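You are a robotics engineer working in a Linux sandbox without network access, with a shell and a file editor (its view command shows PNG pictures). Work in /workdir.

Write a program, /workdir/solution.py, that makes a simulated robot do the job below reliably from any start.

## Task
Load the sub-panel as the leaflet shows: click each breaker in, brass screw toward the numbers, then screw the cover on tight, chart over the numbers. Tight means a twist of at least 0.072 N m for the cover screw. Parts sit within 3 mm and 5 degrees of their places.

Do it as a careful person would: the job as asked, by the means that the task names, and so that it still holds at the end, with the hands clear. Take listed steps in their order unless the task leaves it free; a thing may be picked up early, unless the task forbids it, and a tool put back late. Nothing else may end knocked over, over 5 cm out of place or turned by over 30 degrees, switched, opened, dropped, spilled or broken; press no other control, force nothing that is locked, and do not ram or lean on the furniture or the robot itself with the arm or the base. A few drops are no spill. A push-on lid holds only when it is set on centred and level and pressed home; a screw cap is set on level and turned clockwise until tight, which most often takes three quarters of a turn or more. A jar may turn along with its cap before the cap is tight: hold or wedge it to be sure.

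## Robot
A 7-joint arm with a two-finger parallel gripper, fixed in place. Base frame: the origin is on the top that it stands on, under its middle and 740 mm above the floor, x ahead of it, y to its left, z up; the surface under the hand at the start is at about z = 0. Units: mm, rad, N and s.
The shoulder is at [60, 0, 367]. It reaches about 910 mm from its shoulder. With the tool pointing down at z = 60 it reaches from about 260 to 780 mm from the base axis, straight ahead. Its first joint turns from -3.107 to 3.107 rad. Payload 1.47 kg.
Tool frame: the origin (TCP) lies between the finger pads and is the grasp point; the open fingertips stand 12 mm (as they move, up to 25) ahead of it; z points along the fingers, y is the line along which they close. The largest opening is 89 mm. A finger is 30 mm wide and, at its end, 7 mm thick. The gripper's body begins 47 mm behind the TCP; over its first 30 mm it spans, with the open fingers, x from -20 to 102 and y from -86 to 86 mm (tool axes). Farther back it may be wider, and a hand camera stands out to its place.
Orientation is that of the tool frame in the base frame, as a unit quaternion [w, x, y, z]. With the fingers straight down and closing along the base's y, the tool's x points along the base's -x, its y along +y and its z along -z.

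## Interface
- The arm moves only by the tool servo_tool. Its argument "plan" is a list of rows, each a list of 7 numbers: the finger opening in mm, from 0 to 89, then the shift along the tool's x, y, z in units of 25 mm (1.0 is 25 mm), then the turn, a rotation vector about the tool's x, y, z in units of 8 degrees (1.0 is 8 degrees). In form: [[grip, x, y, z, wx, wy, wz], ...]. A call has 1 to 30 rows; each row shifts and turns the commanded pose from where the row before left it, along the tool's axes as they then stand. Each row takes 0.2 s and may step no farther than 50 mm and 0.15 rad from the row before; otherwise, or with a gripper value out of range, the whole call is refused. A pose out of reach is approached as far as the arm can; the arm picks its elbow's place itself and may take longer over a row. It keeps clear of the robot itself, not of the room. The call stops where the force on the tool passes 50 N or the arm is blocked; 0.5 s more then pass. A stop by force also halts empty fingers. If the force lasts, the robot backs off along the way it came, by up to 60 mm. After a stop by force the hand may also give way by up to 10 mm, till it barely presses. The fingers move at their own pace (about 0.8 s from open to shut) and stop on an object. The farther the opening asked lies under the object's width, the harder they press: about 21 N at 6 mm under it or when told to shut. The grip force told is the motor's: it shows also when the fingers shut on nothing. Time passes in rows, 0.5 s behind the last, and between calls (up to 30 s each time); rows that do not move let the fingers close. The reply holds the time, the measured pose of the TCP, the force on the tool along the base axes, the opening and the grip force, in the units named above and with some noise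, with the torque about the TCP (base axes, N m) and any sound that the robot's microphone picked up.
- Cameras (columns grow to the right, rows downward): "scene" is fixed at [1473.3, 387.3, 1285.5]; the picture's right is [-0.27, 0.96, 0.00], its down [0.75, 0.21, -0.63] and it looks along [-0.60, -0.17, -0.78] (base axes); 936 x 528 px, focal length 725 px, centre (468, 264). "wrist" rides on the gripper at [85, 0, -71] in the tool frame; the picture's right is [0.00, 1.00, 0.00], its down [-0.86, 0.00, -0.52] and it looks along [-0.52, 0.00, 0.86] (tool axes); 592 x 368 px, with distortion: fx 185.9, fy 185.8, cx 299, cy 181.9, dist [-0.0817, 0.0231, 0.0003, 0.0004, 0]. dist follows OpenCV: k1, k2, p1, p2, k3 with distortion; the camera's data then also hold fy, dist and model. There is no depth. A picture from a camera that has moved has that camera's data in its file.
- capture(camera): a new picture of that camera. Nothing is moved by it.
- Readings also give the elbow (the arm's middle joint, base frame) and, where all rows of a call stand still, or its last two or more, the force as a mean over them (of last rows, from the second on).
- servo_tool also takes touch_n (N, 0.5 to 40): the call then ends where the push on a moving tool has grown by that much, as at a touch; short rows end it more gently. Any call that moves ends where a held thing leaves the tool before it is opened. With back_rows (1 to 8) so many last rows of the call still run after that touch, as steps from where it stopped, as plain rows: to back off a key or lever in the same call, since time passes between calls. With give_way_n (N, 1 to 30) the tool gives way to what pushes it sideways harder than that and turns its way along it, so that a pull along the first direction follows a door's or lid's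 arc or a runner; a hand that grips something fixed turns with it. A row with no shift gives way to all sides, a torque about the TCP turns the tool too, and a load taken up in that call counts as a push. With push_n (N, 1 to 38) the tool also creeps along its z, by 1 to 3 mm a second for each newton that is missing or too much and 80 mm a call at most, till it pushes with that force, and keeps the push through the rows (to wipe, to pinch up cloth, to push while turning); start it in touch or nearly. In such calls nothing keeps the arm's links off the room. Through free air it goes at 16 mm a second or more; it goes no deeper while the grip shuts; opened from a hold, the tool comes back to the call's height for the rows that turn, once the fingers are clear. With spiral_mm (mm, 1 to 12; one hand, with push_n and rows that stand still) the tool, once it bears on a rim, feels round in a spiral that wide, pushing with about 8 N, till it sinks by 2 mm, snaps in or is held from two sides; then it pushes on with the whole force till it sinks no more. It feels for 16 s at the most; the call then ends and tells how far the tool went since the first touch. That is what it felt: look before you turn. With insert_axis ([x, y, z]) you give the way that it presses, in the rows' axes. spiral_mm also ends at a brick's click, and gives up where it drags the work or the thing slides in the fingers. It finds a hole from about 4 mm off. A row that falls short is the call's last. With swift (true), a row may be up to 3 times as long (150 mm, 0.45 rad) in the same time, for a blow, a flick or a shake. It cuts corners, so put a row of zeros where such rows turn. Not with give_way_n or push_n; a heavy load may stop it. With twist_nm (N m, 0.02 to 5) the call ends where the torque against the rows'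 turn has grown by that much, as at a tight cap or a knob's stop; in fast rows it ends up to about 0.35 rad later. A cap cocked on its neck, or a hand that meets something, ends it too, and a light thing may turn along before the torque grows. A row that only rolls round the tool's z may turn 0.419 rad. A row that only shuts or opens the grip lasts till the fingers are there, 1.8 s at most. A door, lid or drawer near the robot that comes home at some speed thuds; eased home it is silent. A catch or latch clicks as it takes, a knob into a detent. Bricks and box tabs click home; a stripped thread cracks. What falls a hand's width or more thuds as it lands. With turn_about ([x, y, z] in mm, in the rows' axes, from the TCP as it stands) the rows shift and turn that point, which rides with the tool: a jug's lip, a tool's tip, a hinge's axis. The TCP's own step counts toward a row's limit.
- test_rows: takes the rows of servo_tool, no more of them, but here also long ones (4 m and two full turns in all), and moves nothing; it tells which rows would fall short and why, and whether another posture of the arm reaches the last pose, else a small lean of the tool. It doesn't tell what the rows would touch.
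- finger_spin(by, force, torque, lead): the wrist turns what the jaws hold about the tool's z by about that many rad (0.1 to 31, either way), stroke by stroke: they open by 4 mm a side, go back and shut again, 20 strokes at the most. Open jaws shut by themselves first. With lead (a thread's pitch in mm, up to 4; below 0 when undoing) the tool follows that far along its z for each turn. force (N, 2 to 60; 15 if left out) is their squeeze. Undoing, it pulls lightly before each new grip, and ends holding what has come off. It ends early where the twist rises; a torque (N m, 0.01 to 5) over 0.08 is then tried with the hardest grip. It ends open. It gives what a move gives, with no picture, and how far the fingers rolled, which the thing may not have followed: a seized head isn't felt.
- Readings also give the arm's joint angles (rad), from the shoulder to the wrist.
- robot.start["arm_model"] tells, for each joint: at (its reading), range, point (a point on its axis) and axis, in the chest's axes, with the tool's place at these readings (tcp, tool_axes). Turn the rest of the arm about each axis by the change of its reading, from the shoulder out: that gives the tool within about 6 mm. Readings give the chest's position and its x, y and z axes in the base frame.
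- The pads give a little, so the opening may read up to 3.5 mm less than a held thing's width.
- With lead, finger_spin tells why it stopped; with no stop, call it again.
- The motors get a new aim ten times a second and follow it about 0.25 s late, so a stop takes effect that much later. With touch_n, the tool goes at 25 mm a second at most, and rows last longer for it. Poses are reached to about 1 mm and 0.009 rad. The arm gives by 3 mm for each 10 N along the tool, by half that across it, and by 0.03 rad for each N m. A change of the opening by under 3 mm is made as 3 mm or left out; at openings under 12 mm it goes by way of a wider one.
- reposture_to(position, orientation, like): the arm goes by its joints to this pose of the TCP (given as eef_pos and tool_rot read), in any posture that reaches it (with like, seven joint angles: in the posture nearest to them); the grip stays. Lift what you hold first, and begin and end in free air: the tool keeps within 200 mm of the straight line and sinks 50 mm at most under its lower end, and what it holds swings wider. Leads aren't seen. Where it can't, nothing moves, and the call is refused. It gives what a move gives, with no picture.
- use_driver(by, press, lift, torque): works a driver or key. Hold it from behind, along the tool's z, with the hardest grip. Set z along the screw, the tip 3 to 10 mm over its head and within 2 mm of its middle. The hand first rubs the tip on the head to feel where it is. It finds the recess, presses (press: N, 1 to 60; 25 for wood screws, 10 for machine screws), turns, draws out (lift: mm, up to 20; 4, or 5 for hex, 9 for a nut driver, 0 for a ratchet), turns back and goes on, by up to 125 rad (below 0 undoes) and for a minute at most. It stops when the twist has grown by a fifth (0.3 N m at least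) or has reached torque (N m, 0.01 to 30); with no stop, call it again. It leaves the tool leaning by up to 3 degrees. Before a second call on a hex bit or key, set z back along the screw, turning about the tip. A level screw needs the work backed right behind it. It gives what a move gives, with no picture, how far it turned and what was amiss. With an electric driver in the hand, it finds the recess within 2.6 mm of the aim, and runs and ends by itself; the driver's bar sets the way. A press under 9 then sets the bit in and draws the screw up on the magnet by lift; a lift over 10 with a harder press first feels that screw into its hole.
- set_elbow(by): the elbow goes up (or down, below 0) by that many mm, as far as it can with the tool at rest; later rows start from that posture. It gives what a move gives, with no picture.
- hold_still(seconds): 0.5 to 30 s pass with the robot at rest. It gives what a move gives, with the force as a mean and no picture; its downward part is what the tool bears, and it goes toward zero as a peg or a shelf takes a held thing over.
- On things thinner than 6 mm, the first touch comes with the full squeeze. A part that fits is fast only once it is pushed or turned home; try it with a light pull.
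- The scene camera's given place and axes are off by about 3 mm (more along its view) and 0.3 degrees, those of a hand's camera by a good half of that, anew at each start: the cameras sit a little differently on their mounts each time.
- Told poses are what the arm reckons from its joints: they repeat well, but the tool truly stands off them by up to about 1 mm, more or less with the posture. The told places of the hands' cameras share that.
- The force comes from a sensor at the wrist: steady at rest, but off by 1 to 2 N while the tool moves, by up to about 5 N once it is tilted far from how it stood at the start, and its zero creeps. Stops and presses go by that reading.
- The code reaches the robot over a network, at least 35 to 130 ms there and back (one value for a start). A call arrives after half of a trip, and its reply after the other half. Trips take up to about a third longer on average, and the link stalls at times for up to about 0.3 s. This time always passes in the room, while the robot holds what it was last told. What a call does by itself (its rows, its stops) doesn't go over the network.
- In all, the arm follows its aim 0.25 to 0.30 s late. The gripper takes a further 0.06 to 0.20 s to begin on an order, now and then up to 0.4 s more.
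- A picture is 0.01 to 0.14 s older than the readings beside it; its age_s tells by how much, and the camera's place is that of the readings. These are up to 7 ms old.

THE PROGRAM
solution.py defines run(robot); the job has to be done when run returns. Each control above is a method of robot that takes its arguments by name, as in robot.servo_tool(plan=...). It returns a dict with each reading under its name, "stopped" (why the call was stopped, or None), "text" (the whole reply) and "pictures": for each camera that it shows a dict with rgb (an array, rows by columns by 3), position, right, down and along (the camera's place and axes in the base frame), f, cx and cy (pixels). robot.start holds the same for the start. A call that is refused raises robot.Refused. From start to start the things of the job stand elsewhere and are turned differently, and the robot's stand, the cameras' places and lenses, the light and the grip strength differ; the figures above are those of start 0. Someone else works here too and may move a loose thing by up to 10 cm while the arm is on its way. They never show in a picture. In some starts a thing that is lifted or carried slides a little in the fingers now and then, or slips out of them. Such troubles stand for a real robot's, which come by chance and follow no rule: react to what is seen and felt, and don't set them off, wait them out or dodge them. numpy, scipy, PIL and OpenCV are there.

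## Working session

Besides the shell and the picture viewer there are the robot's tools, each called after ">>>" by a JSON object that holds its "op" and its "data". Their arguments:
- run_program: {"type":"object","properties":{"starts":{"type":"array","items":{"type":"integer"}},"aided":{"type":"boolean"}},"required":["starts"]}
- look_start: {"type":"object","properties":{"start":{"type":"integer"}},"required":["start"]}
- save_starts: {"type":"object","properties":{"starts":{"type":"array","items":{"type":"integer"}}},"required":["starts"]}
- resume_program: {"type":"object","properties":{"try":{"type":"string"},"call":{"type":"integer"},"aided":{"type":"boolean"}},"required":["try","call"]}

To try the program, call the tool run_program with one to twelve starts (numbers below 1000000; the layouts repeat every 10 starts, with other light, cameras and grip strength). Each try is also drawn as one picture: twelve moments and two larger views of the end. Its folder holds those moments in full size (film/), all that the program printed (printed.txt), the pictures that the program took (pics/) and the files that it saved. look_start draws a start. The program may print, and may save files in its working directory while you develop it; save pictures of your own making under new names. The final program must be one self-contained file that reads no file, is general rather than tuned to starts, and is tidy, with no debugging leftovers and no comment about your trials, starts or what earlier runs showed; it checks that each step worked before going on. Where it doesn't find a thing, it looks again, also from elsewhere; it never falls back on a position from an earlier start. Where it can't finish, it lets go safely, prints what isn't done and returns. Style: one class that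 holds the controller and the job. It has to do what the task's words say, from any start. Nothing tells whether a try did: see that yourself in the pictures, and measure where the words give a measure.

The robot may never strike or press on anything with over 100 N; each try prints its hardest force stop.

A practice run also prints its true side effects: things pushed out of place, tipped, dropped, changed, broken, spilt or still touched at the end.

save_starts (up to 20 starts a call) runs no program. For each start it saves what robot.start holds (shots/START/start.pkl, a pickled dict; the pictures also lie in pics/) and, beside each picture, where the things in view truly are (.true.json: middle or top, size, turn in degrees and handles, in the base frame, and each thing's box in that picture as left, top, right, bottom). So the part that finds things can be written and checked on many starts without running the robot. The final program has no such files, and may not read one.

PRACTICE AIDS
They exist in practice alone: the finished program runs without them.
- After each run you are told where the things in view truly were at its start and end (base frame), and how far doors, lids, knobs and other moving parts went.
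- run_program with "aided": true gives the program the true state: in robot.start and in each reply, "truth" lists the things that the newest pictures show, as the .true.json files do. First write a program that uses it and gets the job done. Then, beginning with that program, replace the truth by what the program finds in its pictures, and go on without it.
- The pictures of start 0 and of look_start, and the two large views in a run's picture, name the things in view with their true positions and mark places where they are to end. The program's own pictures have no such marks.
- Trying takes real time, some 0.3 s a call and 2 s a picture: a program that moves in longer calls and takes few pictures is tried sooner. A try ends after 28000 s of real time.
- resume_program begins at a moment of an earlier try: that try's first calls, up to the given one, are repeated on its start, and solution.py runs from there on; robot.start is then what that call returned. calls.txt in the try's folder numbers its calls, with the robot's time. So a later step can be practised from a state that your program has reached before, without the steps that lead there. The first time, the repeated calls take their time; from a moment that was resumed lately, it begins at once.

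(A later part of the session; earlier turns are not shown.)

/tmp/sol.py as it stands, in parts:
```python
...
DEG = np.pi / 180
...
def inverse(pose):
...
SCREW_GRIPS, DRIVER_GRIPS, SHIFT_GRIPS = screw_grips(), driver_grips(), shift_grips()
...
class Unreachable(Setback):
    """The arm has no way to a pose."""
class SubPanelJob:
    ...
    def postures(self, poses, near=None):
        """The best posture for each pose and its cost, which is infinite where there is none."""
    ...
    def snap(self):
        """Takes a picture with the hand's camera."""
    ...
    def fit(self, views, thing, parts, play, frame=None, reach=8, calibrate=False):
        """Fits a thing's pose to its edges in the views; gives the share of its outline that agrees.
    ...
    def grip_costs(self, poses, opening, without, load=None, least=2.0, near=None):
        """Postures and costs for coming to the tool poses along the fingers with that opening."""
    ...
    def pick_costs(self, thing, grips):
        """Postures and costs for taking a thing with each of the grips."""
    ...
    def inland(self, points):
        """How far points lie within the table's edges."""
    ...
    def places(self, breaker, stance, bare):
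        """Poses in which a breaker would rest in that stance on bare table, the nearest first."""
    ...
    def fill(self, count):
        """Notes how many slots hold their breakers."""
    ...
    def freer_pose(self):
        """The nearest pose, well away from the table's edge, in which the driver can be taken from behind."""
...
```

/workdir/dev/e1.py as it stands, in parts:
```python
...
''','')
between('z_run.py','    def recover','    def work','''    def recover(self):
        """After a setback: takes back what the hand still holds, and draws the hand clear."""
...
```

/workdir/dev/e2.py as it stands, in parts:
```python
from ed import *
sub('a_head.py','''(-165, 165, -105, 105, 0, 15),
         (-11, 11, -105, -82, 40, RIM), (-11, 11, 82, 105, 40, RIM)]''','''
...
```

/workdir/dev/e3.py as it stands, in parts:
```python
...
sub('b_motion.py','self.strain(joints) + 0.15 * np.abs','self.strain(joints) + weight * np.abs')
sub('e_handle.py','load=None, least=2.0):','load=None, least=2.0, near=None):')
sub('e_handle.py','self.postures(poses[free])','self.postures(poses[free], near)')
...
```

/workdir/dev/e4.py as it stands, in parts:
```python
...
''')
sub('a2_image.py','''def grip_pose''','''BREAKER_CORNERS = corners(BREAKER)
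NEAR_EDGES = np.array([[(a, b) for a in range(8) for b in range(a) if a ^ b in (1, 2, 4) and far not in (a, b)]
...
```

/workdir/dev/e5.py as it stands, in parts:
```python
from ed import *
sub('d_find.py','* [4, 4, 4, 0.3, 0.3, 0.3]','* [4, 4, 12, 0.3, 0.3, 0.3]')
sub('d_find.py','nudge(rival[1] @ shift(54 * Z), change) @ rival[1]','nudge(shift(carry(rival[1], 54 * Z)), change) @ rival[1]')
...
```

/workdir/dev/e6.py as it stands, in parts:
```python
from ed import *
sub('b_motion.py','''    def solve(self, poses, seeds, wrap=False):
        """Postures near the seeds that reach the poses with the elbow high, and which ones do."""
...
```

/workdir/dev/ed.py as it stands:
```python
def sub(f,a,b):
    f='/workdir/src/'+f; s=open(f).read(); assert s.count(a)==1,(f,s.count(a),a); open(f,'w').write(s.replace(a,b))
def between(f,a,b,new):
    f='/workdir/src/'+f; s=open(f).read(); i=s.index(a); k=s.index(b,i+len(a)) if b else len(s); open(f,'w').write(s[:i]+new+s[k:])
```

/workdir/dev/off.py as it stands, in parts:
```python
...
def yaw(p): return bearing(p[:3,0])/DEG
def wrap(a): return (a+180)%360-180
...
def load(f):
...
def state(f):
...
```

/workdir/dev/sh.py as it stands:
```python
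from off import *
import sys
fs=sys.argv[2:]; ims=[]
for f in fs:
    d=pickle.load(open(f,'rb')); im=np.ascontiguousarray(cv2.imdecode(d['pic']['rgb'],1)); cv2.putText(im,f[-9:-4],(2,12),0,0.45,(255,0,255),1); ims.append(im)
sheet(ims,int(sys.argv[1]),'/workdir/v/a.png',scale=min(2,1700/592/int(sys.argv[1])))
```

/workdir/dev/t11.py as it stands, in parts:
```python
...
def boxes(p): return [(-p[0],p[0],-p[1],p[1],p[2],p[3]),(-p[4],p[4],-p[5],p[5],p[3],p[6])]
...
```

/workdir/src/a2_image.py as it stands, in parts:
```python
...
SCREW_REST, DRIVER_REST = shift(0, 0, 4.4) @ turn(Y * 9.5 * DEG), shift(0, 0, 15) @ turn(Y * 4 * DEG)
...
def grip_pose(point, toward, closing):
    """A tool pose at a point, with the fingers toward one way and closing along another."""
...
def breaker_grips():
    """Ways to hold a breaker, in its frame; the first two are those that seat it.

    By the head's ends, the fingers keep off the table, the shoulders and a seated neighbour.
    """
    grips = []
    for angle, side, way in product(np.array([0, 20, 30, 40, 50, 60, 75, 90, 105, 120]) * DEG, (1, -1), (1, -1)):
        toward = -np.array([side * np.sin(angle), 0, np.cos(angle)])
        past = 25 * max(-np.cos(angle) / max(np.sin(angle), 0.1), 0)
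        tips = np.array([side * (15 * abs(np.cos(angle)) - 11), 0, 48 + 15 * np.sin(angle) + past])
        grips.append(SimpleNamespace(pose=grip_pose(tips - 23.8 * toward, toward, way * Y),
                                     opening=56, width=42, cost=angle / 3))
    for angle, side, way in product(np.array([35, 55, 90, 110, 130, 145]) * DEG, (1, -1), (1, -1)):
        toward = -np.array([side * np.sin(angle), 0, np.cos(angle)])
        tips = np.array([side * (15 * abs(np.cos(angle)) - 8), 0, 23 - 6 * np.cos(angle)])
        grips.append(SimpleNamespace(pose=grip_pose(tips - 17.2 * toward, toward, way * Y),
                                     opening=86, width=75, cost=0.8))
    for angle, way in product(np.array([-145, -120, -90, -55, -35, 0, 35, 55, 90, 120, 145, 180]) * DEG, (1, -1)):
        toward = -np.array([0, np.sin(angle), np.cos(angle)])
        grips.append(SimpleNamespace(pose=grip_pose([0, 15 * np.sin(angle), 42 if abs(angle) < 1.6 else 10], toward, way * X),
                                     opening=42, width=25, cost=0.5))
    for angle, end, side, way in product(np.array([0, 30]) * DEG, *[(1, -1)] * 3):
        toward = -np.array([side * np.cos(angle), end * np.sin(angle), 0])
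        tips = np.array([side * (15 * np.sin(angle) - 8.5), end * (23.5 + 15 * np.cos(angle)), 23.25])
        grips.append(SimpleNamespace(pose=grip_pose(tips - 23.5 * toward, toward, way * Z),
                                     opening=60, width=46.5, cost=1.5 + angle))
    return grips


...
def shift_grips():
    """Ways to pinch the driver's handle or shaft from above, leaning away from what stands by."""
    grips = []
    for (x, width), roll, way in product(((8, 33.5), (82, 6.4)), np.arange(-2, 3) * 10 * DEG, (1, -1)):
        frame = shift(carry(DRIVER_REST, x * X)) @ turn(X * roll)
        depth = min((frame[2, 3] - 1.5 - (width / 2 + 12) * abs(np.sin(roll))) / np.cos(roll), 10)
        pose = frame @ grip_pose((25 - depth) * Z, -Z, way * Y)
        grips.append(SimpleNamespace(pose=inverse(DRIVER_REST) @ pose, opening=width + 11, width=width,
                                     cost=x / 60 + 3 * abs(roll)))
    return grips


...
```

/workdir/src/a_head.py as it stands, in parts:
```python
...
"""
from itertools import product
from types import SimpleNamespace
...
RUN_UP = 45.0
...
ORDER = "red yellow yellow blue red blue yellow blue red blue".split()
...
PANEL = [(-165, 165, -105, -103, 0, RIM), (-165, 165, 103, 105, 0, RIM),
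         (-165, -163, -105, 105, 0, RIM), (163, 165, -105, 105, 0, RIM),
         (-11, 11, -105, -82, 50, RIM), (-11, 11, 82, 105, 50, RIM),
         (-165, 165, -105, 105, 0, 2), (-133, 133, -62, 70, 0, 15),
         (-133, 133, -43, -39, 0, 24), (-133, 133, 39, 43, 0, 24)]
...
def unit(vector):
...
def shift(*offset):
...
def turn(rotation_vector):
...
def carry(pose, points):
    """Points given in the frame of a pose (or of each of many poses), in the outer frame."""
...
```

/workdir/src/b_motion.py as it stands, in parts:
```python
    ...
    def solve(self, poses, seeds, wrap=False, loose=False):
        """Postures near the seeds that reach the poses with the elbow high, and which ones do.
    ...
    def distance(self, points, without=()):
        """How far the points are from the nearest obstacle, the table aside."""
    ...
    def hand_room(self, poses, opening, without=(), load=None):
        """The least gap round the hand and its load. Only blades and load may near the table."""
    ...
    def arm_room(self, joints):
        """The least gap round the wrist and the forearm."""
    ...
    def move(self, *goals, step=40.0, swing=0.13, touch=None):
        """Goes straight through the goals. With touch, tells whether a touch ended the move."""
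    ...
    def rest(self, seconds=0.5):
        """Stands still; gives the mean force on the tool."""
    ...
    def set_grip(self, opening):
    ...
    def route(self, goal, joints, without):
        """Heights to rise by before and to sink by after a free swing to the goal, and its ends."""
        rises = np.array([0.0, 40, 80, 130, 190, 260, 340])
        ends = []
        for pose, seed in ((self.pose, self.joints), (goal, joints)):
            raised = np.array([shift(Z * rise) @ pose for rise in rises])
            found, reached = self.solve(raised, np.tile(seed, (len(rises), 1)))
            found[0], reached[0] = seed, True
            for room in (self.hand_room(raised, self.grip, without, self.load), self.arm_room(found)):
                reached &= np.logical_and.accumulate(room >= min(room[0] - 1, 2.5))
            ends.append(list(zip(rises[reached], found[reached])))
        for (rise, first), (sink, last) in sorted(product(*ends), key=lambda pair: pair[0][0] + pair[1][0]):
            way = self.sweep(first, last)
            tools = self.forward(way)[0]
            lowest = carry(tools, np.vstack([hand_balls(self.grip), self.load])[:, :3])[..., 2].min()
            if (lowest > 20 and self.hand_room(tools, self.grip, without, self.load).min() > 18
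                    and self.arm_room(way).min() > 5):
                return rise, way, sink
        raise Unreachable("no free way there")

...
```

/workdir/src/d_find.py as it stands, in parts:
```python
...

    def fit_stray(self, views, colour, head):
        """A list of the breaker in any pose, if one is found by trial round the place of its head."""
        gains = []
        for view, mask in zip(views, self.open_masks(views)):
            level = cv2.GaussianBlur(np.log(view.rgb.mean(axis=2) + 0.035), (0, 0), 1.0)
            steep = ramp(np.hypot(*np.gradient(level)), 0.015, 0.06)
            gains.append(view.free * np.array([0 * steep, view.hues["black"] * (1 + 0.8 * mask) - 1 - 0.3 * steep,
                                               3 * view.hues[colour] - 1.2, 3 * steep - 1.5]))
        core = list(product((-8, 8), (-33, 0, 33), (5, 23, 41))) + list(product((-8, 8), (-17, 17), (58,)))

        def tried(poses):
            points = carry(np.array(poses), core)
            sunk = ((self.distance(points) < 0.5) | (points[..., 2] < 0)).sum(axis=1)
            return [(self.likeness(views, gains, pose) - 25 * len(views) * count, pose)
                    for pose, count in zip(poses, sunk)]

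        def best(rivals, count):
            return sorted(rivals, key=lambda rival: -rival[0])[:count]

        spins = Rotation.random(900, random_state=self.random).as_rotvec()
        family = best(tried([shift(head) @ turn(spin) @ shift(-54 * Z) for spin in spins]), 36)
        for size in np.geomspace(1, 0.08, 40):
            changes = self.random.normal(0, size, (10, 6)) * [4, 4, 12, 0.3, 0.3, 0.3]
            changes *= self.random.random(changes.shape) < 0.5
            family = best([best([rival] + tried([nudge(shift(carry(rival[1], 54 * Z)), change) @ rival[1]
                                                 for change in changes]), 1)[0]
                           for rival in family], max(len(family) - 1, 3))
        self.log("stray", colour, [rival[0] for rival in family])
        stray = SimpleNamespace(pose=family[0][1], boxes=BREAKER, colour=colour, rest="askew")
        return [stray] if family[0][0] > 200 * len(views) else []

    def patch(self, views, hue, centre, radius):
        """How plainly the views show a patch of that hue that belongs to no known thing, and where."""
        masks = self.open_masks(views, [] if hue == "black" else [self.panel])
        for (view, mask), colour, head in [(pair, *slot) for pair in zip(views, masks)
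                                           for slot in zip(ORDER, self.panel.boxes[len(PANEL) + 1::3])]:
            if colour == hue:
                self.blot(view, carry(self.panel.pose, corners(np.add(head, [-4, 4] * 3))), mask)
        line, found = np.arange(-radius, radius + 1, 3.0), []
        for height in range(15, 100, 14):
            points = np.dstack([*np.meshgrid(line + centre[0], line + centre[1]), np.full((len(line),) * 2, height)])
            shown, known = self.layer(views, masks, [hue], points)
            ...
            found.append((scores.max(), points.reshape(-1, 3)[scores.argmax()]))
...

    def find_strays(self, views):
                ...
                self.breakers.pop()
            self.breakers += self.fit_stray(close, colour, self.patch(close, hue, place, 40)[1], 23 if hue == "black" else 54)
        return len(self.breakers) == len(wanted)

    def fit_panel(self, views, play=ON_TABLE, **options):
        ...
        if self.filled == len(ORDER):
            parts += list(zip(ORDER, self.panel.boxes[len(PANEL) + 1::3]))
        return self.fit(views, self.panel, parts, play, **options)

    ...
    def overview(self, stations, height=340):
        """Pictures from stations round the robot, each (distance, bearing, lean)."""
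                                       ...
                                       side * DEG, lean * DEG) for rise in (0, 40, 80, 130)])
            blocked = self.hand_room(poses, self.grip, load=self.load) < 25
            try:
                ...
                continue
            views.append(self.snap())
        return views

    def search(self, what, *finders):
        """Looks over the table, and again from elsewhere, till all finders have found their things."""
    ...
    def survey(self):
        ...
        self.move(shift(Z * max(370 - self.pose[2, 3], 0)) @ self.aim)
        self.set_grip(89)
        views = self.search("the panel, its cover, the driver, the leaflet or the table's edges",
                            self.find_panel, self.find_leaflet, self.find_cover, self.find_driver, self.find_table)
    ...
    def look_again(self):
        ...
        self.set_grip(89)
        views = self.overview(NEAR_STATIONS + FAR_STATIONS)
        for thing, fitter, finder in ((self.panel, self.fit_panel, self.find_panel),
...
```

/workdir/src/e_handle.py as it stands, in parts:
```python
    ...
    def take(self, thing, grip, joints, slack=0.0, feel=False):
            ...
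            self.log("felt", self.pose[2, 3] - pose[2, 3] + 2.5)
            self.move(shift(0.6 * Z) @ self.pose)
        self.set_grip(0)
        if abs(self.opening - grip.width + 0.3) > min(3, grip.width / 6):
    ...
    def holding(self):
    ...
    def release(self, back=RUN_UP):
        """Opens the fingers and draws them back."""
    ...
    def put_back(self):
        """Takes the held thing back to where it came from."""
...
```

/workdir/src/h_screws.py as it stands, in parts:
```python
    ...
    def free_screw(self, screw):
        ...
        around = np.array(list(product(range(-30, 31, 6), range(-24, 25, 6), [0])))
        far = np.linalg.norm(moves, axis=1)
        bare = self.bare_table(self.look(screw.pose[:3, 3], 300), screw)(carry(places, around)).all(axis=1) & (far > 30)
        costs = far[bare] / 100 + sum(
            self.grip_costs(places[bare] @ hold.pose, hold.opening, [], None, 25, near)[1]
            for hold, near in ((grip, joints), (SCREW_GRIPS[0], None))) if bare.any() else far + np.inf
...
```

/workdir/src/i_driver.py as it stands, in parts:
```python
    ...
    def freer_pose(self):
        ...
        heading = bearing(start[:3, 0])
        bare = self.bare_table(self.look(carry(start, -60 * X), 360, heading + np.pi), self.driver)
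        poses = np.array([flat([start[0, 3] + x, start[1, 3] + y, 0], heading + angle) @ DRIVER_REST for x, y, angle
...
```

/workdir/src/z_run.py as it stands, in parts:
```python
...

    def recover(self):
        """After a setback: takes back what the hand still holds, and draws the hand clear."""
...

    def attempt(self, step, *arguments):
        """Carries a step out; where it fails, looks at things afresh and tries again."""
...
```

```bash
cd /workdir/dev; cat > /tmp/e.py <<'EOF'
from ed import *
sub('d_find.py','''    def fit_stray(self, views, colour, head):
        """A list of the breaker in any pose, if one is found by trial round the place of its head."""''','''    def fit_stray(self, views, colour, place):
        """A list of the breaker in any pose, if one is found by trial round a place."""''')
between('d_find.py','''        spins = Rotation.random(900''','''        for size in np.geomspace''','''        anchors = [(self.patch(views, hue, place, 45)[1], height) for hue, height in ((colour, 54), ("black", 23))]
        spins = Rotation.random(800, random_state=self.random).as_rotvec()
        family = [rival for point, height in anchors for rival in best(tried(
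            [shift(point) @ turn(spin) @ shift(-height * Z) for spin in spins]), 24)]
''')
sub('d_find.py','''        return [stray] if family[0][0] > 200 * len(views) else []''','''        apart = (self.distance(carry(stray.pose, core)) > 0).mean() > 0.7
        return [stray] if family[0][0] > 200 * len(views) and apart else []''')
sub('d_find.py','''self.patch(close, hue, place, 40)[1], 23 if hue == "black" else 54)''','''place)''')
sub('d_find.py','''        for (view, mask), colour, head in [(pair, *slot) for pair in zip(views, masks)
                                           for slot in zip(ORDER, self.panel.boxes[len(PANEL) + 1::3])]:
''','''        for (view, mask), (colour, head) in product(zip(views, masks), self.seated_heads()):
''')
sub('d_find.py','''    def patch(self''','''    def seated_heads(self):
        """The colour and the box of each head in the panel."""
        return list(zip(ORDER, self.panel.boxes[len(PANEL) + 1::3]))

    def patch(self''')
sub('d_find.py','''list(zip(ORDER, self.panel.boxes[len(PANEL) + 1::3]))
        return self.fit(''','''self.seated_heads()
        return self.fit(''')
# overview opens the fingers in free air
sub('d_find.py','''            blocked = self.hand_room(poses, self.grip, load=self.load) < 25''','''            blocked = self.hand_room(poses, 89) < 25''')
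sub('d_find.py','''            views.append(self.snap())
        return views''','''            if self.grip < 89:
                self.set_grip(89)
            views.append(self.snap())
        if not views:
            raise Unreachable("the hand has no way to where it can look over the table")
        return views''')
sub('d_find.py','''        self.set_grip(89)
        views = self.search(''','''        views = self.search(''')
sub('d_find.py','''        self.set_grip(89)
        views = self.overview(NEAR''','''        views = self.overview(NEAR''')
between('z_run.py','''    def recover(self):''','''    def attempt''','''    def make_room(self):
        """Shifts the hand, step by step, to where it and the arm have room."""
        ways = unit([way for way in product((-1, 0, 1), (-1, 0, 1), (0, 1)) if any(way)])
        for _ in range(10):
            poses = np.array([self.aim] + [shift(12 * way) @ self.aim for way in ways])
            joints, reached = self.solve(poses, np.tile(self.joints, (len(poses), 1)))
            room = np.minimum(self.hand_room(poses, self.grip), self.arm_room(joints)) - 100 * ~reached
            if room[0] > 25 or not room.argmax() or self.move(poses[room.argmax()], touch=8):
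                return

    def recover(self):
        """After a setback: takes back or lowers what the hand still holds, and draws the hand clear."""
        self.aim = self.pose.copy()
        self.rest()
        if self.holding() and self.tries % 3 < 2:
            with suppress(Setback):
                self.put_back()
        if self.held and self.opening > 2:
            self.move(shift(-self.pose[2, 3] * Z) @ self.aim, step=4, touch=4)
            self.release(0)
        if self.held:
            self.held.pose = self.pose @ self.held.in_hand
        self.held, self.load = None, np.zeros((0, 4))
        if self.pose[2, 3] < 130 and self.hand_room(self.pose, self.grip) < 25:
            self.move(shift(RUN_UP * (Z if self.tries % 3 == 2 else -self.pose[:3, 2])) @ self.aim, step=10, touch=8)
        self.make_room()

''')
sub('a_head.py','from itertools import product','from contextlib import suppress\nfrom itertools import product')
sub('b_motion.py','''        for (rise, first), (sink, last) in sorted(product(*ends), key=lambda pair: pair[0][0] + pair[1][0]):
''','''        pairs = sorted(product(*ends), key=lambda pair: pair[0][0] + pair[1][0])
        for gap, ((rise, first), (sink, last)) in product((18, 9), pairs):
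''')
sub('b_motion.py','self.grip, without, self.load).min() > 18','self.grip, without, self.load).min() > gap')
# screws
sub('e_handle.py','''            self.move(shift(0.6 * Z) @ self.pose)
''','')
sub('h_screws.py','''hold.opening, [], None, 25, near)[1]''','''hold.opening, [], None, 8, near)[1]''')
sub('h_screws.py','''.all(axis=1) & (far > 30)''','''.all(axis=1)
        bare &= self.distance(places[:, :3, 3]) > 60''')
sub('h_screws.py','''        far = np.linalg.norm(moves, axis=1)
''','''        far = np.linalg.norm(moves, axis=1)
''')
EOF
./py /tmp/e.py; sed -n '/def free_screw/,/def upright/p' ../src/h_screws.py
```

```text
    def free_screw(self, screw):
        """Lays a screw where it can be taken from above; gives the place."""
        joints, costs = self.pick_costs(screw, SCREW_GRIPS)
        if not np.isfinite(costs.min()):
            raise Setback("no way to take the screw")
        grip, joints = SCREW_GRIPS[costs.argmin()], joints[costs.argmin()]
        moves = np.array(list(product(range(-200, 201, 20), range(-200, 201, 20), [0])))
        places = np.array([shift(move) @ screw.pose for move in moves])
        places[:, 2, 3] = SCREW_REST[2, 3]
        around = np.array(list(product(range(-30, 31, 6), range(-24, 25, 6), [0])))
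        far = np.linalg.norm(moves, axis=1)
        bare = self.bare_table(self.look(screw.pose[:3, 3], 300), screw)(carry(places, around)).all(axis=1)
        bare &= self.distance(places[:, :3, 3]) > 60
        costs = far[bare] / 100 + sum(
            self.grip_costs(places[bare] @ hold.pose, hold.opening, [], None, 8, near)[1]
            for hold, near in ((grip, joints), (SCREW_GRIPS[0], None))) if bare.any() else far + np.inf
        if not np.isfinite(costs.min()):
            raise Setback("no place to lay the screw down")
        place = places[bare][costs.argmin()]
        self.log("free screw", grip.width, grip.pose[:3, 2], place[:3, 3])
        self.take(screw, grip, joints, feel=True)
        self.travel(shift(25 * Z) @ place @ inverse(screw.in_hand))
        self.set_down(place)
        return place[:3, 3]

    def upright_poses(self, point, length, count=36, lean=0.0):
```

```bash
cd /workdir/dev; R=../runs/035_start63; ./py sh.py 2 $R/v0904.pkl $R/v0907.pkl; cat > /tmp/e.py <<'EOF'
from off import *
for f in ('035_start63/v0907','035_start63/v0963'):
    j,v=load(f'/workdir/runs/{f}.pkl'); j.look=lambda *a,**k: v
    print('driver in panel',(inverse(j.panel.pose)@j.driver.pose)[:3,3],wrap(yaw(j.driver.pose)-yaw(j.panel.pose)),'inland',j.inland(carry(j.driver.pose,[[-46,0,0],[159,0,0]])))
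    print(j.pick_costs(j.driver,DRIVER_GRIPS)[1],j.pick_costs(j.driver,SHIFT_GRIPS)[1])
    for g in DRIVER_GRIPS[:2]+SHIFT_GRIPS: print(g.width,np.round(g.pose[:3,2],2),j.hand_room(j.driver.pose@g.pose,g.opening,[j.driver]),j.postures(j.driver.pose@g.pose)[1])
    try:
        goal=j.freer_pose(); print((inverse(j.driver.pose)@goal)[:3,3],wrap(yaw(goal)-yaw(j.driver.pose)))
        print([j.grip_costs(np.array([goal@g.pose]),g.opening,[j.driver])[1][0].round(1) for g in SHIFT_GRIPS])
    except Setback as e: print(e)
EOF
./py /tmp/e.py
```

```text
driver in panel [  -4.61 -151.69   14.97] -4.078997936705065 inland [76.76 62.14]
[inf inf inf inf inf inf] [inf inf inf inf inf inf inf inf inf inf inf inf inf inf inf inf inf inf inf inf]
33.5 [ 0.9   0.   -0.44] [-12.3] [1.2]
33.5 [ 0.9   0.   -0.44] [-12.75] [1.13]
33.5 [ 0.07 -0.34 -0.94] [-10.27] [1.07]
33.5 [ 0.07 -0.34 -0.94] [-10.27] [0.84]
33.5 [ 0.07 -0.17 -0.98] [-9.] [0.35]
33.5 [ 0.07 -0.17 -0.98] [-9.] [0.71]
33.5 [ 0.07  0.   -1.  ] [-9.] [0.28]
33.5 [ 0.07  0.   -1.  ] [-9.] [0.7]
33.5 [ 0.07  0.17 -0.98] [0.9] [0.24]
33.5 [ 0.07  0.17 -0.98] [0.9] [0.69]
33.5 [ 0.07  0.34 -0.94] [17.01] [inf]
33.5 [ 0.07  0.34 -0.94] [17.01] [inf]
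6.4 [ 0.07 -0.34 -0.94] [-8.3] [0.7]
6.4 [ 0.07 -0.34 -0.94] [-8.3] [0.65]
6.4 [ 0.07 -0.17 -0.98] [-8.85] [0.27]
6.4 [ 0.07 -0.17 -0.98] [-8.85] [0.62]
6.4 [ 0.07  0.   -1.  ] [-1.5] [0.3]
6.4 [ 0.07  0.   -1.  ] [-1.5] [0.69]
6.4 [ 0.07  0.17 -0.98] [11.92] [inf]
6.4 [ 0.07  0.17 -0.98] [11.92] [inf]
6.4 [ 0.07  0.34 -0.94] [26.97] [inf]
6.4 [ 0.07  0.34 -0.94] [26.97] [inf]
[-219.53  -15.64  -15.32] 0.0
[np.float64(inf), np.float64(inf), np.float64(1.0), np.float64(1.5), np.float64(0.7), np.float64(1.2), np.float64(0.6), np.float64(1.1), np.float64(0.6), np.float64(1.1), np.float64(inf), np.float64(inf), np.float64(inf), np.float64(inf), np.float64(inf), np.float64(inf), np.float64(0.9), np.float64(1.4), np.float64(0.6), np.float64(1.0)]
driver in panel [  -4.68 -151.68   14.98] -4.122830218307598 inland [76.81 62.03]
[inf inf inf inf inf inf] [inf inf inf inf inf inf inf inf inf inf inf inf inf inf inf inf inf inf inf inf]
33.5 [ 0.9   0.   -0.44] [-12.36] [1.22]
33.5 [ 0.9   0.   -0.44] [-12.82] [1.22]
33.5 [ 0.07 -0.34 -0.94] [-10.27] [1.]
33.5 [ 0.07 -0.34 -0.94] [-10.27] [0.84]
33.5 [ 0.07 -0.17 -0.98] [-9.] [0.29]
33.5 [ 0.07 -0.17 -0.98] [-9.] [0.72]
33.5 [ 0.07  0.   -1.  ] [-9.] [0.23]
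33.5 [ 0.07  0.   -1.  ] [-9.] [0.7]
33.5 [ 0.07  0.17 -0.98] [0.9] [0.28]
33.5 [ 0.07  0.17 -0.98] [0.9] [0.75]
33.5 [ 0.07  0.34 -0.94] [17.01] [inf]
33.5 [ 0.07  0.34 -0.94] [17.01] [inf]
6.4 [ 0.07 -0.34 -0.94] [-8.25] [0.75]
6.4 [ 0.07 -0.34 -0.94] [-8.25] [0.78]
6.4 [ 0.07 -0.17 -0.98] [-8.84] [0.35]
6.4 [ 0.07 -0.17 -0.98] [-8.84] [0.76]
6.4 [ 0.07  0.   -1.  ] [-1.5] [0.32]
6.4 [ 0.07  0.   -1.  ] [-1.5] [0.79]
6.4 [ 0.07  0.17 -0.98] [11.95] [inf]
6.4 [ 0.07  0.17 -0.98] [11.95] [inf]
6.4 [ 0.07  0.34 -0.94] [26.98] [inf]
6.4 [ 0.07  0.34 -0.94] [26.98] [inf]
no free place for the driver
```

View /workdir/v/a.png

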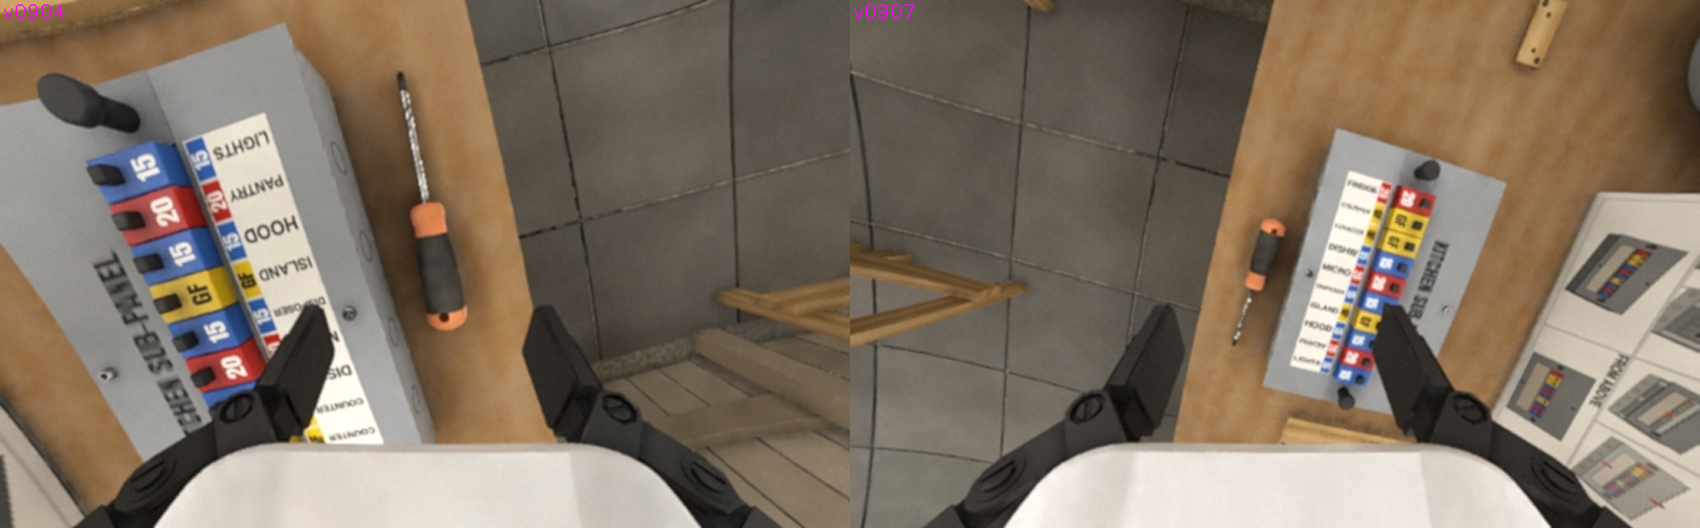

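```bash
cd /workdir/dev; cat > /tmp/e.py <<'EOF'
from ed import *
between('a2_image.py','''    for (x, width), roll, way in product(((8, 33.5)''','''    return grips''','''    for (x, width), roll, pitch, way in product(((8, 33.5), (82, 6.4)), np.arange(-3, 4) * 7 * DEG,
                                                np.arange(-2, 3) * 15 * DEG, (1, -1)):
        frame = shift(carry(DRIVER_REST, x * X)) @ turn(X * roll) @ turn(Y * pitch)
        depth = (frame[2, 3] - 1.5 - (width / 2 + 12) * abs(frame[2, 1]) - 15 * abs(frame[2, 0])) / frame[2, 2]
        pose = frame @ grip_pose((25 - min(depth, 10)) * Z, -Z, way * Y)
        grips.append(SimpleNamespace(pose=inverse(DRIVER_REST) @ pose, opening=width + 11, width=width,
                                     cost=x / 60 + 3 * abs(roll) + 2 * abs(pitch)))
''')
sub('i_driver.py','carry(start, -60 * X), 360','carry(start, -110 * X), 380')
EOF
./py /tmp/e.py; cat > /tmp/e.py <<'EOF'
from off import *
for s in range(60,70):
    fs=sorted(glob.glob(f'/workdir/runs/035_start{s}/ck_*.pkl'),key=lambda f:int(f.split('_')[-1][:-4]))
    j=state(fs[1]); j.breakers=[]; j.fill(10); j.cover.pose=j.panel.pose@shift(0,0,68)
    p0=j.driver.pose
    out=[]
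    for d in (-4,0,4):
        j.driver.pose=shift(d*j.panel.pose[:3,1])@p0
        c=j.pick_costs(j.driver,SHIFT_GRIPS)[1]; k=c.argmin(); g=SHIFT_GRIPS[k]
        out.append((round(j.pick_costs(j.driver,DRIVER_GRIPS)[1].min(),1),int(np.isfinite(c).sum()),round(c[k],1),g.width,np.round((DRIVER_REST@g.pose)[:2,2],2).tolist()))
    print(s,(inverse(j.panel.pose)@p0)[:2,3],round(wrap(yaw(p0)-yaw(j.panel.pose))),*[' '.join(map(str,o))+' |' for o in out])
EOF
./py /tmp/e.py
```

```text
60 [ -49.34 -177.81] 5 2.3 48 1.1 33.5 [0.0, 0.0] | 3.2 48 1.1 33.5 [0.0, 0.0] | inf 46 1.3 33.5 [0.0, 0.0] |
61 [-106.13 -169.21] -4 inf 70 1.2 33.5 [0.0, 0.0] | inf 62 1.4 33.5 [0.0, 0.12] | inf 54 1.6 33.5 [0.0, 0.12] |
62 [-213.66  136.04] -89 1.5 64 1.9 33.5 [0.0, 0.24] | 1.4 69 1.6 33.5 [0.0, 0.0] | 1.4 70 1.2 33.5 [0.0, 0.0] |
63 [  -4.03 -151.08] -4 inf 20 2.6 33.5 [0.26, 0.23] | inf 20 2.8 33.5 [0.26, 0.35] | inf 18 2.9 33.5 [0.26, 0.35] |
64 [ -35.46 -174.02] 11 1.8 54 1.3 33.5 [0.0, 0.0] | 2.2 48 1.5 33.5 [0.0, 0.0] | 3.1 44 1.7 33.5 [0.0, 0.12] |
65 [ -97.38 -149.16] -6 inf 30 2.1 33.5 [0.0, 0.24] | inf 28 2.3 33.5 [0.0, 0.36] | inf 28 2.4 33.5 [0.0, 0.36] |
66 [ -84.29 -186.72] 15 1.8 60 0.9 33.5 [0.0, 0.0] | 1.8 54 1.0 33.5 [0.0, 0.0] | 1.8 52 1.0 33.5 [0.0, 0.0] |
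67 [-100.1  -150.33] -1 inf 32 2.3 33.5 [0.0, 0.24] | inf 32 2.4 33.5 [0.0, 0.36] | inf 30 2.5 33.5 [0.0, 0.36] |
68 [ 209.56 -156.27] 85 1.5 68 0.8 33.5 [0.0, 0.0] | 1.5 66 0.8 33.5 [0.0, 0.0] | 1.5 62 0.9 33.5 [0.0, 0.0] |
69 [ -46.53 -180.11] 7 1.8 72 1.0 33.5 [0.0, 0.0] | 2.0 68 1.1 33.5 [0.0, 0.0] | 2.6 64 1.1 33.5 [0.0, 0.0] |
```

```bash
cd /workdir/runs; for s in 60 62 66 69; do echo == $s; sed -n '/stage 11/,/stage 12/p' 035_start$s/log.txt | grep -v "^  \|again" | sed 's/the force on the tool changed by as much as was asked[^[]*/TOUCH /' | cut -c1-125 | head -42; done
```

```text
== 60
529 t833 CHECKPOINT 529 stage 11
535 t844 cover 0.96 [ 0.85  1.17 -0.45] [741.6  437.14  18.17] [-0.17 -0.12]
535 t844 nearer [-45.   -30.     0.28]
540 t855 slide [-149.   -0.   -0.] [-0.29 -0.51 -0.81] [-11.91  -5.    -0.43] 21.7
543 t859 slid None [ 0.9 -0.4 -1.5] [-0.03  0.04 -0.11]
552 t872 cover 0.09 [  2.8    1.51 -16.04] [693.41 407.94   4.72] [ -7.73 -22.01]
552 t872 SETBACK the cover is not where it was
575 t900 breakers 0 of 0
582 t915 cover 0.97 [ 0.64  1.51 -0.2 ] [734.65 433.06  18.14] [-0.14 -0.12]
582 t915 nearer [-45.   -15.     0.28]
587 t925 slide [-149.   -0.   -0.] [-0.2  -0.35 -0.91] [-11.42   9.34  -0.37] 21.7
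589 t928 slid None [-0.5 -0.3 -1.6] [-0.01 -0.04  0.01]
597 t939 cover 0.96 [ -2.25 -16.69  -1.05] [703.45 428.2   18.26] [-0.06 -0.1 ]
597 t939 lift [ 2.12 65.    3.12] [-0.17  0.   -0.98]
604 t952 gripped [ 0.39 -0.34 -0.62] 85.7
606 t956 carry True 60.0 31 10.0 0.79 132.95
614 t969 laid [ 0.62 -0.54  0.73] stopped in row 13: TOUCH 
622 t981 cover 0.94 [ 1.22  0.01 -0.55] [596.28  99.78  79.45] [ 0.04 -7.37]
622 t981 panel 0.69 [0.04 0.02] [ 1.12 14.12 11.55  1.12 13.98 11.35]
627 t991 slide [149.   0.   0.] [ 0. -0. -1.] [  9.15 -10.81 -11.55] 21.7
632 t997 slid None [-1.2 -0.5  3.4] [ 0.12 -0.14  0.11]
640 t1006 cover 0.95 [0.94 9.51 1.25] [599.98  94.51  79.81] [ 0.17 -6.42]
640 t1006 panel 0.87 [0.01 0.03] [-0.26 -1.66 12.25  0.32 17.01 11.38]
645 t1015 slide [-149.   -0.   -0.] [ 0. -0. -1.] [ 11.77 -12.28 -11.38] 21.7
648 t1020 slid None [-1.4  1.2  0.4] [-0.01 -0.17  0.21]
656 t1030 cover 0.97 [-0.09  1.   -0.58] [604.61  89.84  79.67] [ 0.01 -6.36]
656 t1030 panel 0.88 [-0.09 -0.29] [ 0.1   2.72 11.69  0.11  0.04 11.64]
661 t1039 slide [149.   0.   0.] [ 0.  0. -1.] [  1.85  -2.   -11.69] 21.7
663 t1042 slid None [-0.4 -3.1 -0.1] [ 0.11 -0.14  0.06]
671 t1056 cover 0.98 [  0.84   1.99 -11.44] [605.74  89.71  67.86] [ 0.1  -0.15]
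671 t1056 panel 0.72 [ 0.15 -0.57] [ 0.66  1.25  0.13  0.66  0.86 -0.42]
671 t1056 CHECKPOINT 671 stage 12
== 62
538 t814 CHECKPOINT 538 stage 11
544 t824 cover 0.92 [-0.35  0.42  0.77] [ 892.85 -140.21   15.11] [-0.09 -7.22]
544 t824 nearer [-90.  45.   0.]
549 t834 slide [-149.   -0.   -0.] [ 0.31  0.26 -0.91] [-90.    45.    -0.24] 21.6
553 t840 slid None [ 1.3  2.3 -2.8] [0.08 0.08 0.11]
561 t852 cover 0.05 [11.3   5.26 -4.44] [ 811.63 -103.04   11.59] [-2.17 -8.64]
561 t852 SETBACK the cover is not where it was
580 t874 breakers 0 of 0
586 t887 cover 0.93 [-0.1   0.69  0.42] [856.55 -61.35  15.34] [-0.16 -7.19]
586 t887 lift [ -4.17 -65.     5.09] [ 0.34  0.   -0.94]
598 t901 gripped [-0.19 -0.24  0.29] 85.7
600 t906 carry True 11.0 61 1.0 0.94 135.51
607 t921 laid [ 1.14 -0.76  0.54] stopped in row 13: TOUCH 
615 t932 cover 0.83 [ 1.18  1.5  -0.43] [ 548.73 -181.37   86.95] [-0.   11.63]
615 t932 panel 0.71 [ 0.23 -0.16] [  0.49 -15.29  18.94   0.49 -16.17  18.96]
620 t941 slide [-149.   -0.   -0.] [ 0.  0. -1.] [-16.08  -1.75 -18.96] 21.6
622 t944 slid None [ 0.9  0.2 -0.4] [-0.16  0.01 -0.13]
630 t957 cover 0.88 [-0.21 -8.39  1.97] [ 542.   -182.79   87.28] [ 0.12 10.06]
630 t957 panel 0.89 [-0.5  -1.53] [ -0.24 -17.13  19.6    0.4    2.39  18.96]
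635 t964 slide [149.   0.   0.] [ 0.  0. -1.] [-17.09  -1.17 -19.6 ] 21.6
638 t970 slid None [-0.8  0.2  0. ] [-0.1   0.04 -0.19]
646 t982 cover 0.85 [ 0.37 -3.09 -6.46] [ 535.88 -182.98   79.95] [0.16 6.59]
646 t982 panel 0.84 [ 0.14 -0.12] [ 0.25 -1.25 12.35  0.25 -1.03 11.55]
651 t990 slide [149.   0.   0.] [ 0.  0. -1.] [ -1.38   0.24 -12.35] 21.6
653 t992 slid None [1.5 0.1 0. ] [-0.03  0.03  0.15]
661 t1002 cover 0.87 [ 0.34  0.08 -0.33] [ 535.26 -182.5    79.79] [0.01 6.57]
661 t1002 panel 0.85 [0.29 0.9 ] [ 0.48 -0.84 11.82  0.48 -2.09 11.77]
666 t1010 slide [-149.   -0.   -0.] [-0.21  0.   -0.98] [ -2.05  -0.65 -11.77] 21.6
669 t1014 slid None [-0.2  2.  -0.2] [-0.2  0.   0.1]
677 t1026 cover 0.96 [ -0.58  -0.98 -11.83] [ 533.18 -183.88   68.23] [0.03 0.16]
677 t1026 panel 0.87 [-0.06  0.18] [-0.66  0.4   0.3  -0.66  0.68  0.16]
677 t1026 CHECKPOINT 677 stage 12
== 66
588 t949 CHECKPOINT 588 stage 11
594 t959 cover 1.0 [ 0.43  0.36 -2.06] [791.71 363.57  17.75] [ 0.08 -0.08]
594 t959 lift [ 6.1  65.    6.57] [-0.5   0.   -0.87]
599 t970 met [ -0.24  -0.41 -10.57]
605 t977 met [ -0.67   0.04 -10.2 ]
612 t984 met [  0.35   0.03 -10.68]
612 t984 SETBACK the fingers met something
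635 t1010 breakers 0 of 0
641 t1021 cover 0.99 [ 0.45  0.1  -2.13] [791.06 362.75  17.85] [ 0.07 -0.06]
641 t1021 lift [ 4.17 65.    5.09] [-0.34  0.   -0.94]
650 t1032 met [-0.22 -0.04 -9.25]
656 t1039 met [ 0.76 -0.32 -9.43]
663 t1046 met [-0.39  1.13 -9.31]
663 t1046 SETBACK the fingers met something
686 t1072 breakers 0 of 0
692 t1084 cover 0.96 [ 0.55 -0.02 -2.41] [790.93 362.83  17.72] [ 0.04 -0.25]
692 t1084 lift [31.1  65.    6.57] [-0.5   0.   -0.87]
701 t1095 met [  0.27   1.04 -10.9 ]
708 t1102 met [  0.68  -0.08 -10.09]
713 t1107 met [  0.54   0.02 -10.62]
713 t1107 SETBACK the fingers met something
736 t1135 breakers 0 of 0
742 t1147 cover 0.99 [ 0.25  0.06 -2.69] [790.85 362.44  17.65] [ 0.05 -0.02]
742 t1147 lift [29.17 65.    5.09] [-0.34  0.   -0.94]
747 t1157 met [-0.44 -0.3  -9.37]
754 t1164 met [ 0.19 -0.08 -9.91]
757 t1168 met [-0.49  0.51 -9.77]
757 t1168 SETBACK the fingers met something
780 t1196 breakers 0 of 0
787 t1208 cover 0.99 [ 0.33  0.05 -2.16] [790.84 362.65  17.84] [ 0.05 -0.04]
787 t1208 lift [-18.9   65.     6.57] [-0.5   0.   -0.87]
799 t1224 gripped [ 0.08 -0.23 -0.36] 85.5
801 t1228 carry True 6.0 33 11.0 0.8 156.17
809 t1242 laid [-0.15  0.63  0.53] stopped in row 13: TOUCH 
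817 t1255 cover 0.97 [ 0.36 -1.16 -1.36] [593.75  40.71  79.06] [-0.   -7.05]
817 t1255 panel 0.83 [-0.12  0.16] [ 0.54 13.01 11.05  0.55 14.89 11.07]
822 t1265 slide [-149.   -0.   -0.] [ 0. -0. -1.] [  9.73 -11.29 -11.07] 21.6
827 t1271 slid None [2.2 1.9 1.8] [-0.03  0.11  0.04]
835 t1282 cover 0.98 [-0.59  8.76  1.62] [597.39  35.53  79.61] [ 0.03 -6.17]
835 t1282 panel 0.9 [0.09 0.32] [-0.67 16.32 11.69 -0.13 -1.58 11.53]
840 t1291 slide [149.   0.   0.] [-0.21  0.   -0.98] [ 11.58 -11.51 -11.69] 21.6
844 t1297 slid None [ 3.1 -2.5 -1.3] [0.03 0.08 0.12]
== 69
768 t1234 CHECKPOINT 768 stage 11
774 t1241 cover 0.94 [-0.08  0.87 -0.38] [793.77 376.93  15.2 ] [2.21 3.34]
774 t1241 nearer [-60. -30.   0.]
779 t1252 slide [149.   0.   0.] [-0.37 -0.64 -0.67] [-60.06 -29.91  -5.73] 21.4
783 t1257 slid None [0.9 0.8 0.5] [-0.14  0.12 -0.12]
791 t1270 cover 0.07 [  1.34   2.23 -12.91] [728.38 347.79   3.91] [  2.4  -11.85]
791 t1270 SETBACK the cover is not where it was
814 t1297 breakers 0 of 0
821 t1310 cover 0.92 [ 0.04  1.15 -0.26] [767.09 376.81  14.45] [2.12 3.22]
821 t1310 nearer [-30. -30.   0.]
826 t1322 slide [149.   0.   0.] [-0.07 -0.4  -0.91] [-30.07 -29.93  -5.52] 21.4
829 t1326 slid None [-0.1  0.7 -2.5] [-0.03  0.09 -0.01]
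837 t1336 cover 0.96 [  1.27 -21.93   2.68] [751.41 364.05  18.13] [-0.   -0.06]
837 t1336 lift [ 2.12 65.    3.12] [-0.17  0.   -0.98]
848 t1354 gripped [ 0.37  0.44 -0.09] 85.4
850 t1358 carry True 5.0 37 10.0 0.68 135.8
855 t1369 laid [ 0.14 -0.87  0.55] stopped in row 13: TOUCH 
863 t1381 cover 0.96 [-0.3  -1.05 -0.4 ] [524.15  97.23  79.32] [ 0.12 -6.99]
863 t1381 panel 0.88 [0.14 0.35] [-0.81 13.   11.63 -0.8  12.53 11.02]
868 t1390 slide [149.   0.   0.] [ 0. -0. -1.] [  9.76  -8.62 -11.63] 21.4
871 t1395 slid None [0.2 2.  2.9] [-0.02 -0.02 -0.09]
879 t1405 cover 0.96 [-0.23  7.79  1.54] [528.38  94.95  79.7 ] [ 0.13 -6.32]
879 t1405 panel 0.91 [-0.27  0.25] [ 0.64  0.19 12.03  1.04 15.65 11.36]
884 t1413 slide [-149.   -0.   -0.] [-0.21  0.   -0.98] [ 10.32 -11.82 -11.36] 21.4
886 t1417 slid None [-1.9  0.5  1.2] [ 0.04 -0.04  0.16]
894 t1430 cover 0.95 [0.35 2.77 0.99] [531.97  90.69  79.68] [ 0.09 -6.29]
894 t1430 panel 0.9 [-0.08 -0.23] [ 0.43  5.3  11.91  0.48 -0.11 11.46]
899 t1440 slide [149.   0.   0.] [ 0. -0. -1.] [  3.45  -4.05 -11.91] 21.4
902 t1443 slid None [ 2.1 -2.1  0. ] [-0.06 -0.11  0.08]
910 t1454 cover 0.98 [  1.24   2.93 -11.35] [534.23  89.75  67.98] [-0.01  0.1 ]
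910 t1454 panel 0.88 [ 0.16 -0.45] [ 1.23  1.03 -0.04  1.23  0.54  0.01]
915 t1462 slide [149.   0.   0.] [ 0.  0. -1.] [-0.14 -1.6   0.04] 21.4
917 t1464 slid None [-0.5  1.5  0.5] [-0.16 -0.15 -0.06]
925 t1478 cover 0.98 [-0.16  0.31 -0.48] [533.82  88.3   67.72] [ 0.04 -0.02]
925 t1478 panel 0.68 [ 0.05 -0.1 ] [-0.14 -0.42 -0.17 -0.14  0.72 -0.39]
925 t1478 CHECKPOINT 925 stage 12
```

```bash
cd /workdir/dev; R=../runs/035_start66; ./py sh.py 2 $R/v0591.pkl $R/v0594.pkl $R/v0787.pkl $R/v0817.pkl; sed -n 595,612p $R/trace.txt | cut -c1-210; ./py - <<'EOF'
from off import *
for n in (594,787):
    j,v=load(f'/workdir/runs/035_start66/v{n:04d}.pkl'); print([t for t in j.truth if 'cover' in t['name'] and 'screw' not in t['name']])
EOF
```

```text
595 servo_tool {'plan': (1, [0.0, 0.0, 0.0], 89.0)} t=961.6 eef_pos=[691.5, 365.1, 123.9] ft_force=[0.5, 0.2, -0.5] torque=[-0.03, 0.05, -0.01] opening=88.8
596 reposture_to {} t=965.8 eef_pos=[736.3, 318.9, 62.9] ft_force=[0.5, 0.0, 0.2] torque=[0.0, 0.07, -0.01] opening=88.8
597 servo_tool {'plan': (3, [-0.0, 0.0, 27.0], 89.0), 'touch_n': 5} t=967.7 eef_pos=[748.0, 313.0, 39.3] ft_force=[-0.5, 0.0, -0.2] torque=[0.01, -0.08, 0.02] opening=88.8
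598 servo_tool {'plan': (1, [0.0, 0.0, 0.0], 89.0)} t=968.6 eef_pos=[748.0, 312.6, 39.8] ft_force=[0.3, -0.1, -0.3] torque=[0.01, 0.02, -0.01] opening=88.8
599 servo_tool {'plan': (9, [0.0, -0.0, 18.0], 89.0), 'touch_n': 3} t=970.4 eef_pos=[751.7, 310.6, 33.5] ft_force=[0.4, 0.0, 0.7] torque=[-0.05, 0.07, -0.03] opening=88.8 stopped=stopped in row 6: the force on 
600 servo_tool {'plan': (1, [0.2, 1.7, -7.4], 89.0), 'touch_n': 5} t=971.4 eef_pos=[748.9, 314.4, 39.3] ft_force=[0.5, 0.2, 0.1] torque=[-0.01, 0.07, -0.03] opening=88.8
601 servo_tool {'plan': (1, [0.0, 0.0, 0.0], 89.0)} t=972.3 eef_pos=[749.2, 314.4, 39.6] ft_force=[0.5, 0.1, -0.2] torque=[-0.01, 0.05, -0.03] opening=88.8
602 servo_tool {'plan': (1, [-0.2, -0.5, -0.2], 89.0)} t=973.1 eef_pos=[749.4, 314.4, 39.8] ft_force=[0.5, 0.0, -0.3] torque=[0.0, 0.05, -0.03] opening=88.8
603 servo_tool {'plan': (1, [0.1, -0.6, -0.1], 89.0)} t=974.0 eef_pos=[748.0, 313.4, 39.5] ft_force=[0.3, 0.2, 0.0] torque=[-0.01, 0.04, -0.03] opening=88.8
604 servo_tool {'plan': (1, [-0.7, 0.9, 0.0], 89.0)} t=974.9 eef_pos=[749.1, 314.1, 39.7] ft_force=[0.2, 0.2, -0.4] torque=[-0.02, -0.01, -0.02] opening=88.8
605 servo_tool {'plan': (9, [0.0, -0.0, 18.0], 89.0), 'touch_n': 3} t=976.7 eef_pos=[753.0, 311.9, 33.4] ft_force=[0.4, 0.0, 1.0] torque=[-0.01, 0.1, -0.01] opening=88.8 stopped=stopped in row 6: the force on t
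606 servo_tool {'plan': (1, [0.7, -2.6, -7.8], 89.0), 'touch_n': 5} t=978.0 eef_pos=[747.3, 312.0, 39.4] ft_force=[0.7, 0.3, -0.3] torque=[-0.03, 0.08, -0.05] opening=88.8
607 servo_tool {'plan': (1, [0.0, 0.0, 0.0], 89.0)} t=978.9 eef_pos=[747.4, 312.0, 39.6] ft_force=[0.3, 0.6, -0.1] torque=[-0.08, 0.03, -0.05] opening=88.8
608 servo_tool {'plan': (1, [-0.6, -0.2, 0.1], 89.0)} t=979.8 eef_pos=[748.1, 311.7, 40.6] ft_force=[0.1, 0.1, 0.5] torque=[0.01, 0.05, 0.0] opening=88.8
609 servo_tool {'plan': (1, [0.6, -0.2, 0.6], 89.0)} t=980.6 eef_pos=[747.6, 311.6, 38.9] ft_force=[-0.2, 0.2, -0.2] torque=[-0.02, -0.04, -0.01] opening=88.8
610 servo_tool {'plan': (1, [-0.6, 0.1, -0.7], 89.0)} t=981.5 eef_pos=[748.6, 311.7, 40.5] ft_force=[-0.2, 0.4, -0.5] torque=[-0.04, -0.07, -0.02] opening=88.8
611 servo_tool {'plan': (1, [0.9, -0.4, 0.3], 89.0)} t=982.5 eef_pos=[747.7, 311.6, 38.6] ft_force=[0.6, 0.4, -0.2] torque=[-0.05, 0.06, -0.05] opening=88.8
612 servo_tool {'plan': (9, [0.0, -0.0, 18.0], 89.0), 'touch_n': 3} t=984.3 eef_pos=[750.8, 310.1, 33.3] ft_force=[1.3, 0.6, 0.2] torque=[-0.03, 0.04, -0.04] opening=88.8 stopped=stopped in row 6: the force on 
[{'name': 'sub-panel cover', 'centre': [792.0, 365.0, 29.0], 'size': [336.0, 216.0, 26.0], 'yaw': 153.0, 'tilt': 0, 'foot_top_z': [16.0, 42.0]}]
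[{'name': 'sub-panel cover', 'centre': [791.0, 364.0, 29.0], 'size': [336.0, 216.0, 26.0], 'yaw': 153.0, 'tilt': 0, 'foot_top_z': [16.0, 42.0]}]
```

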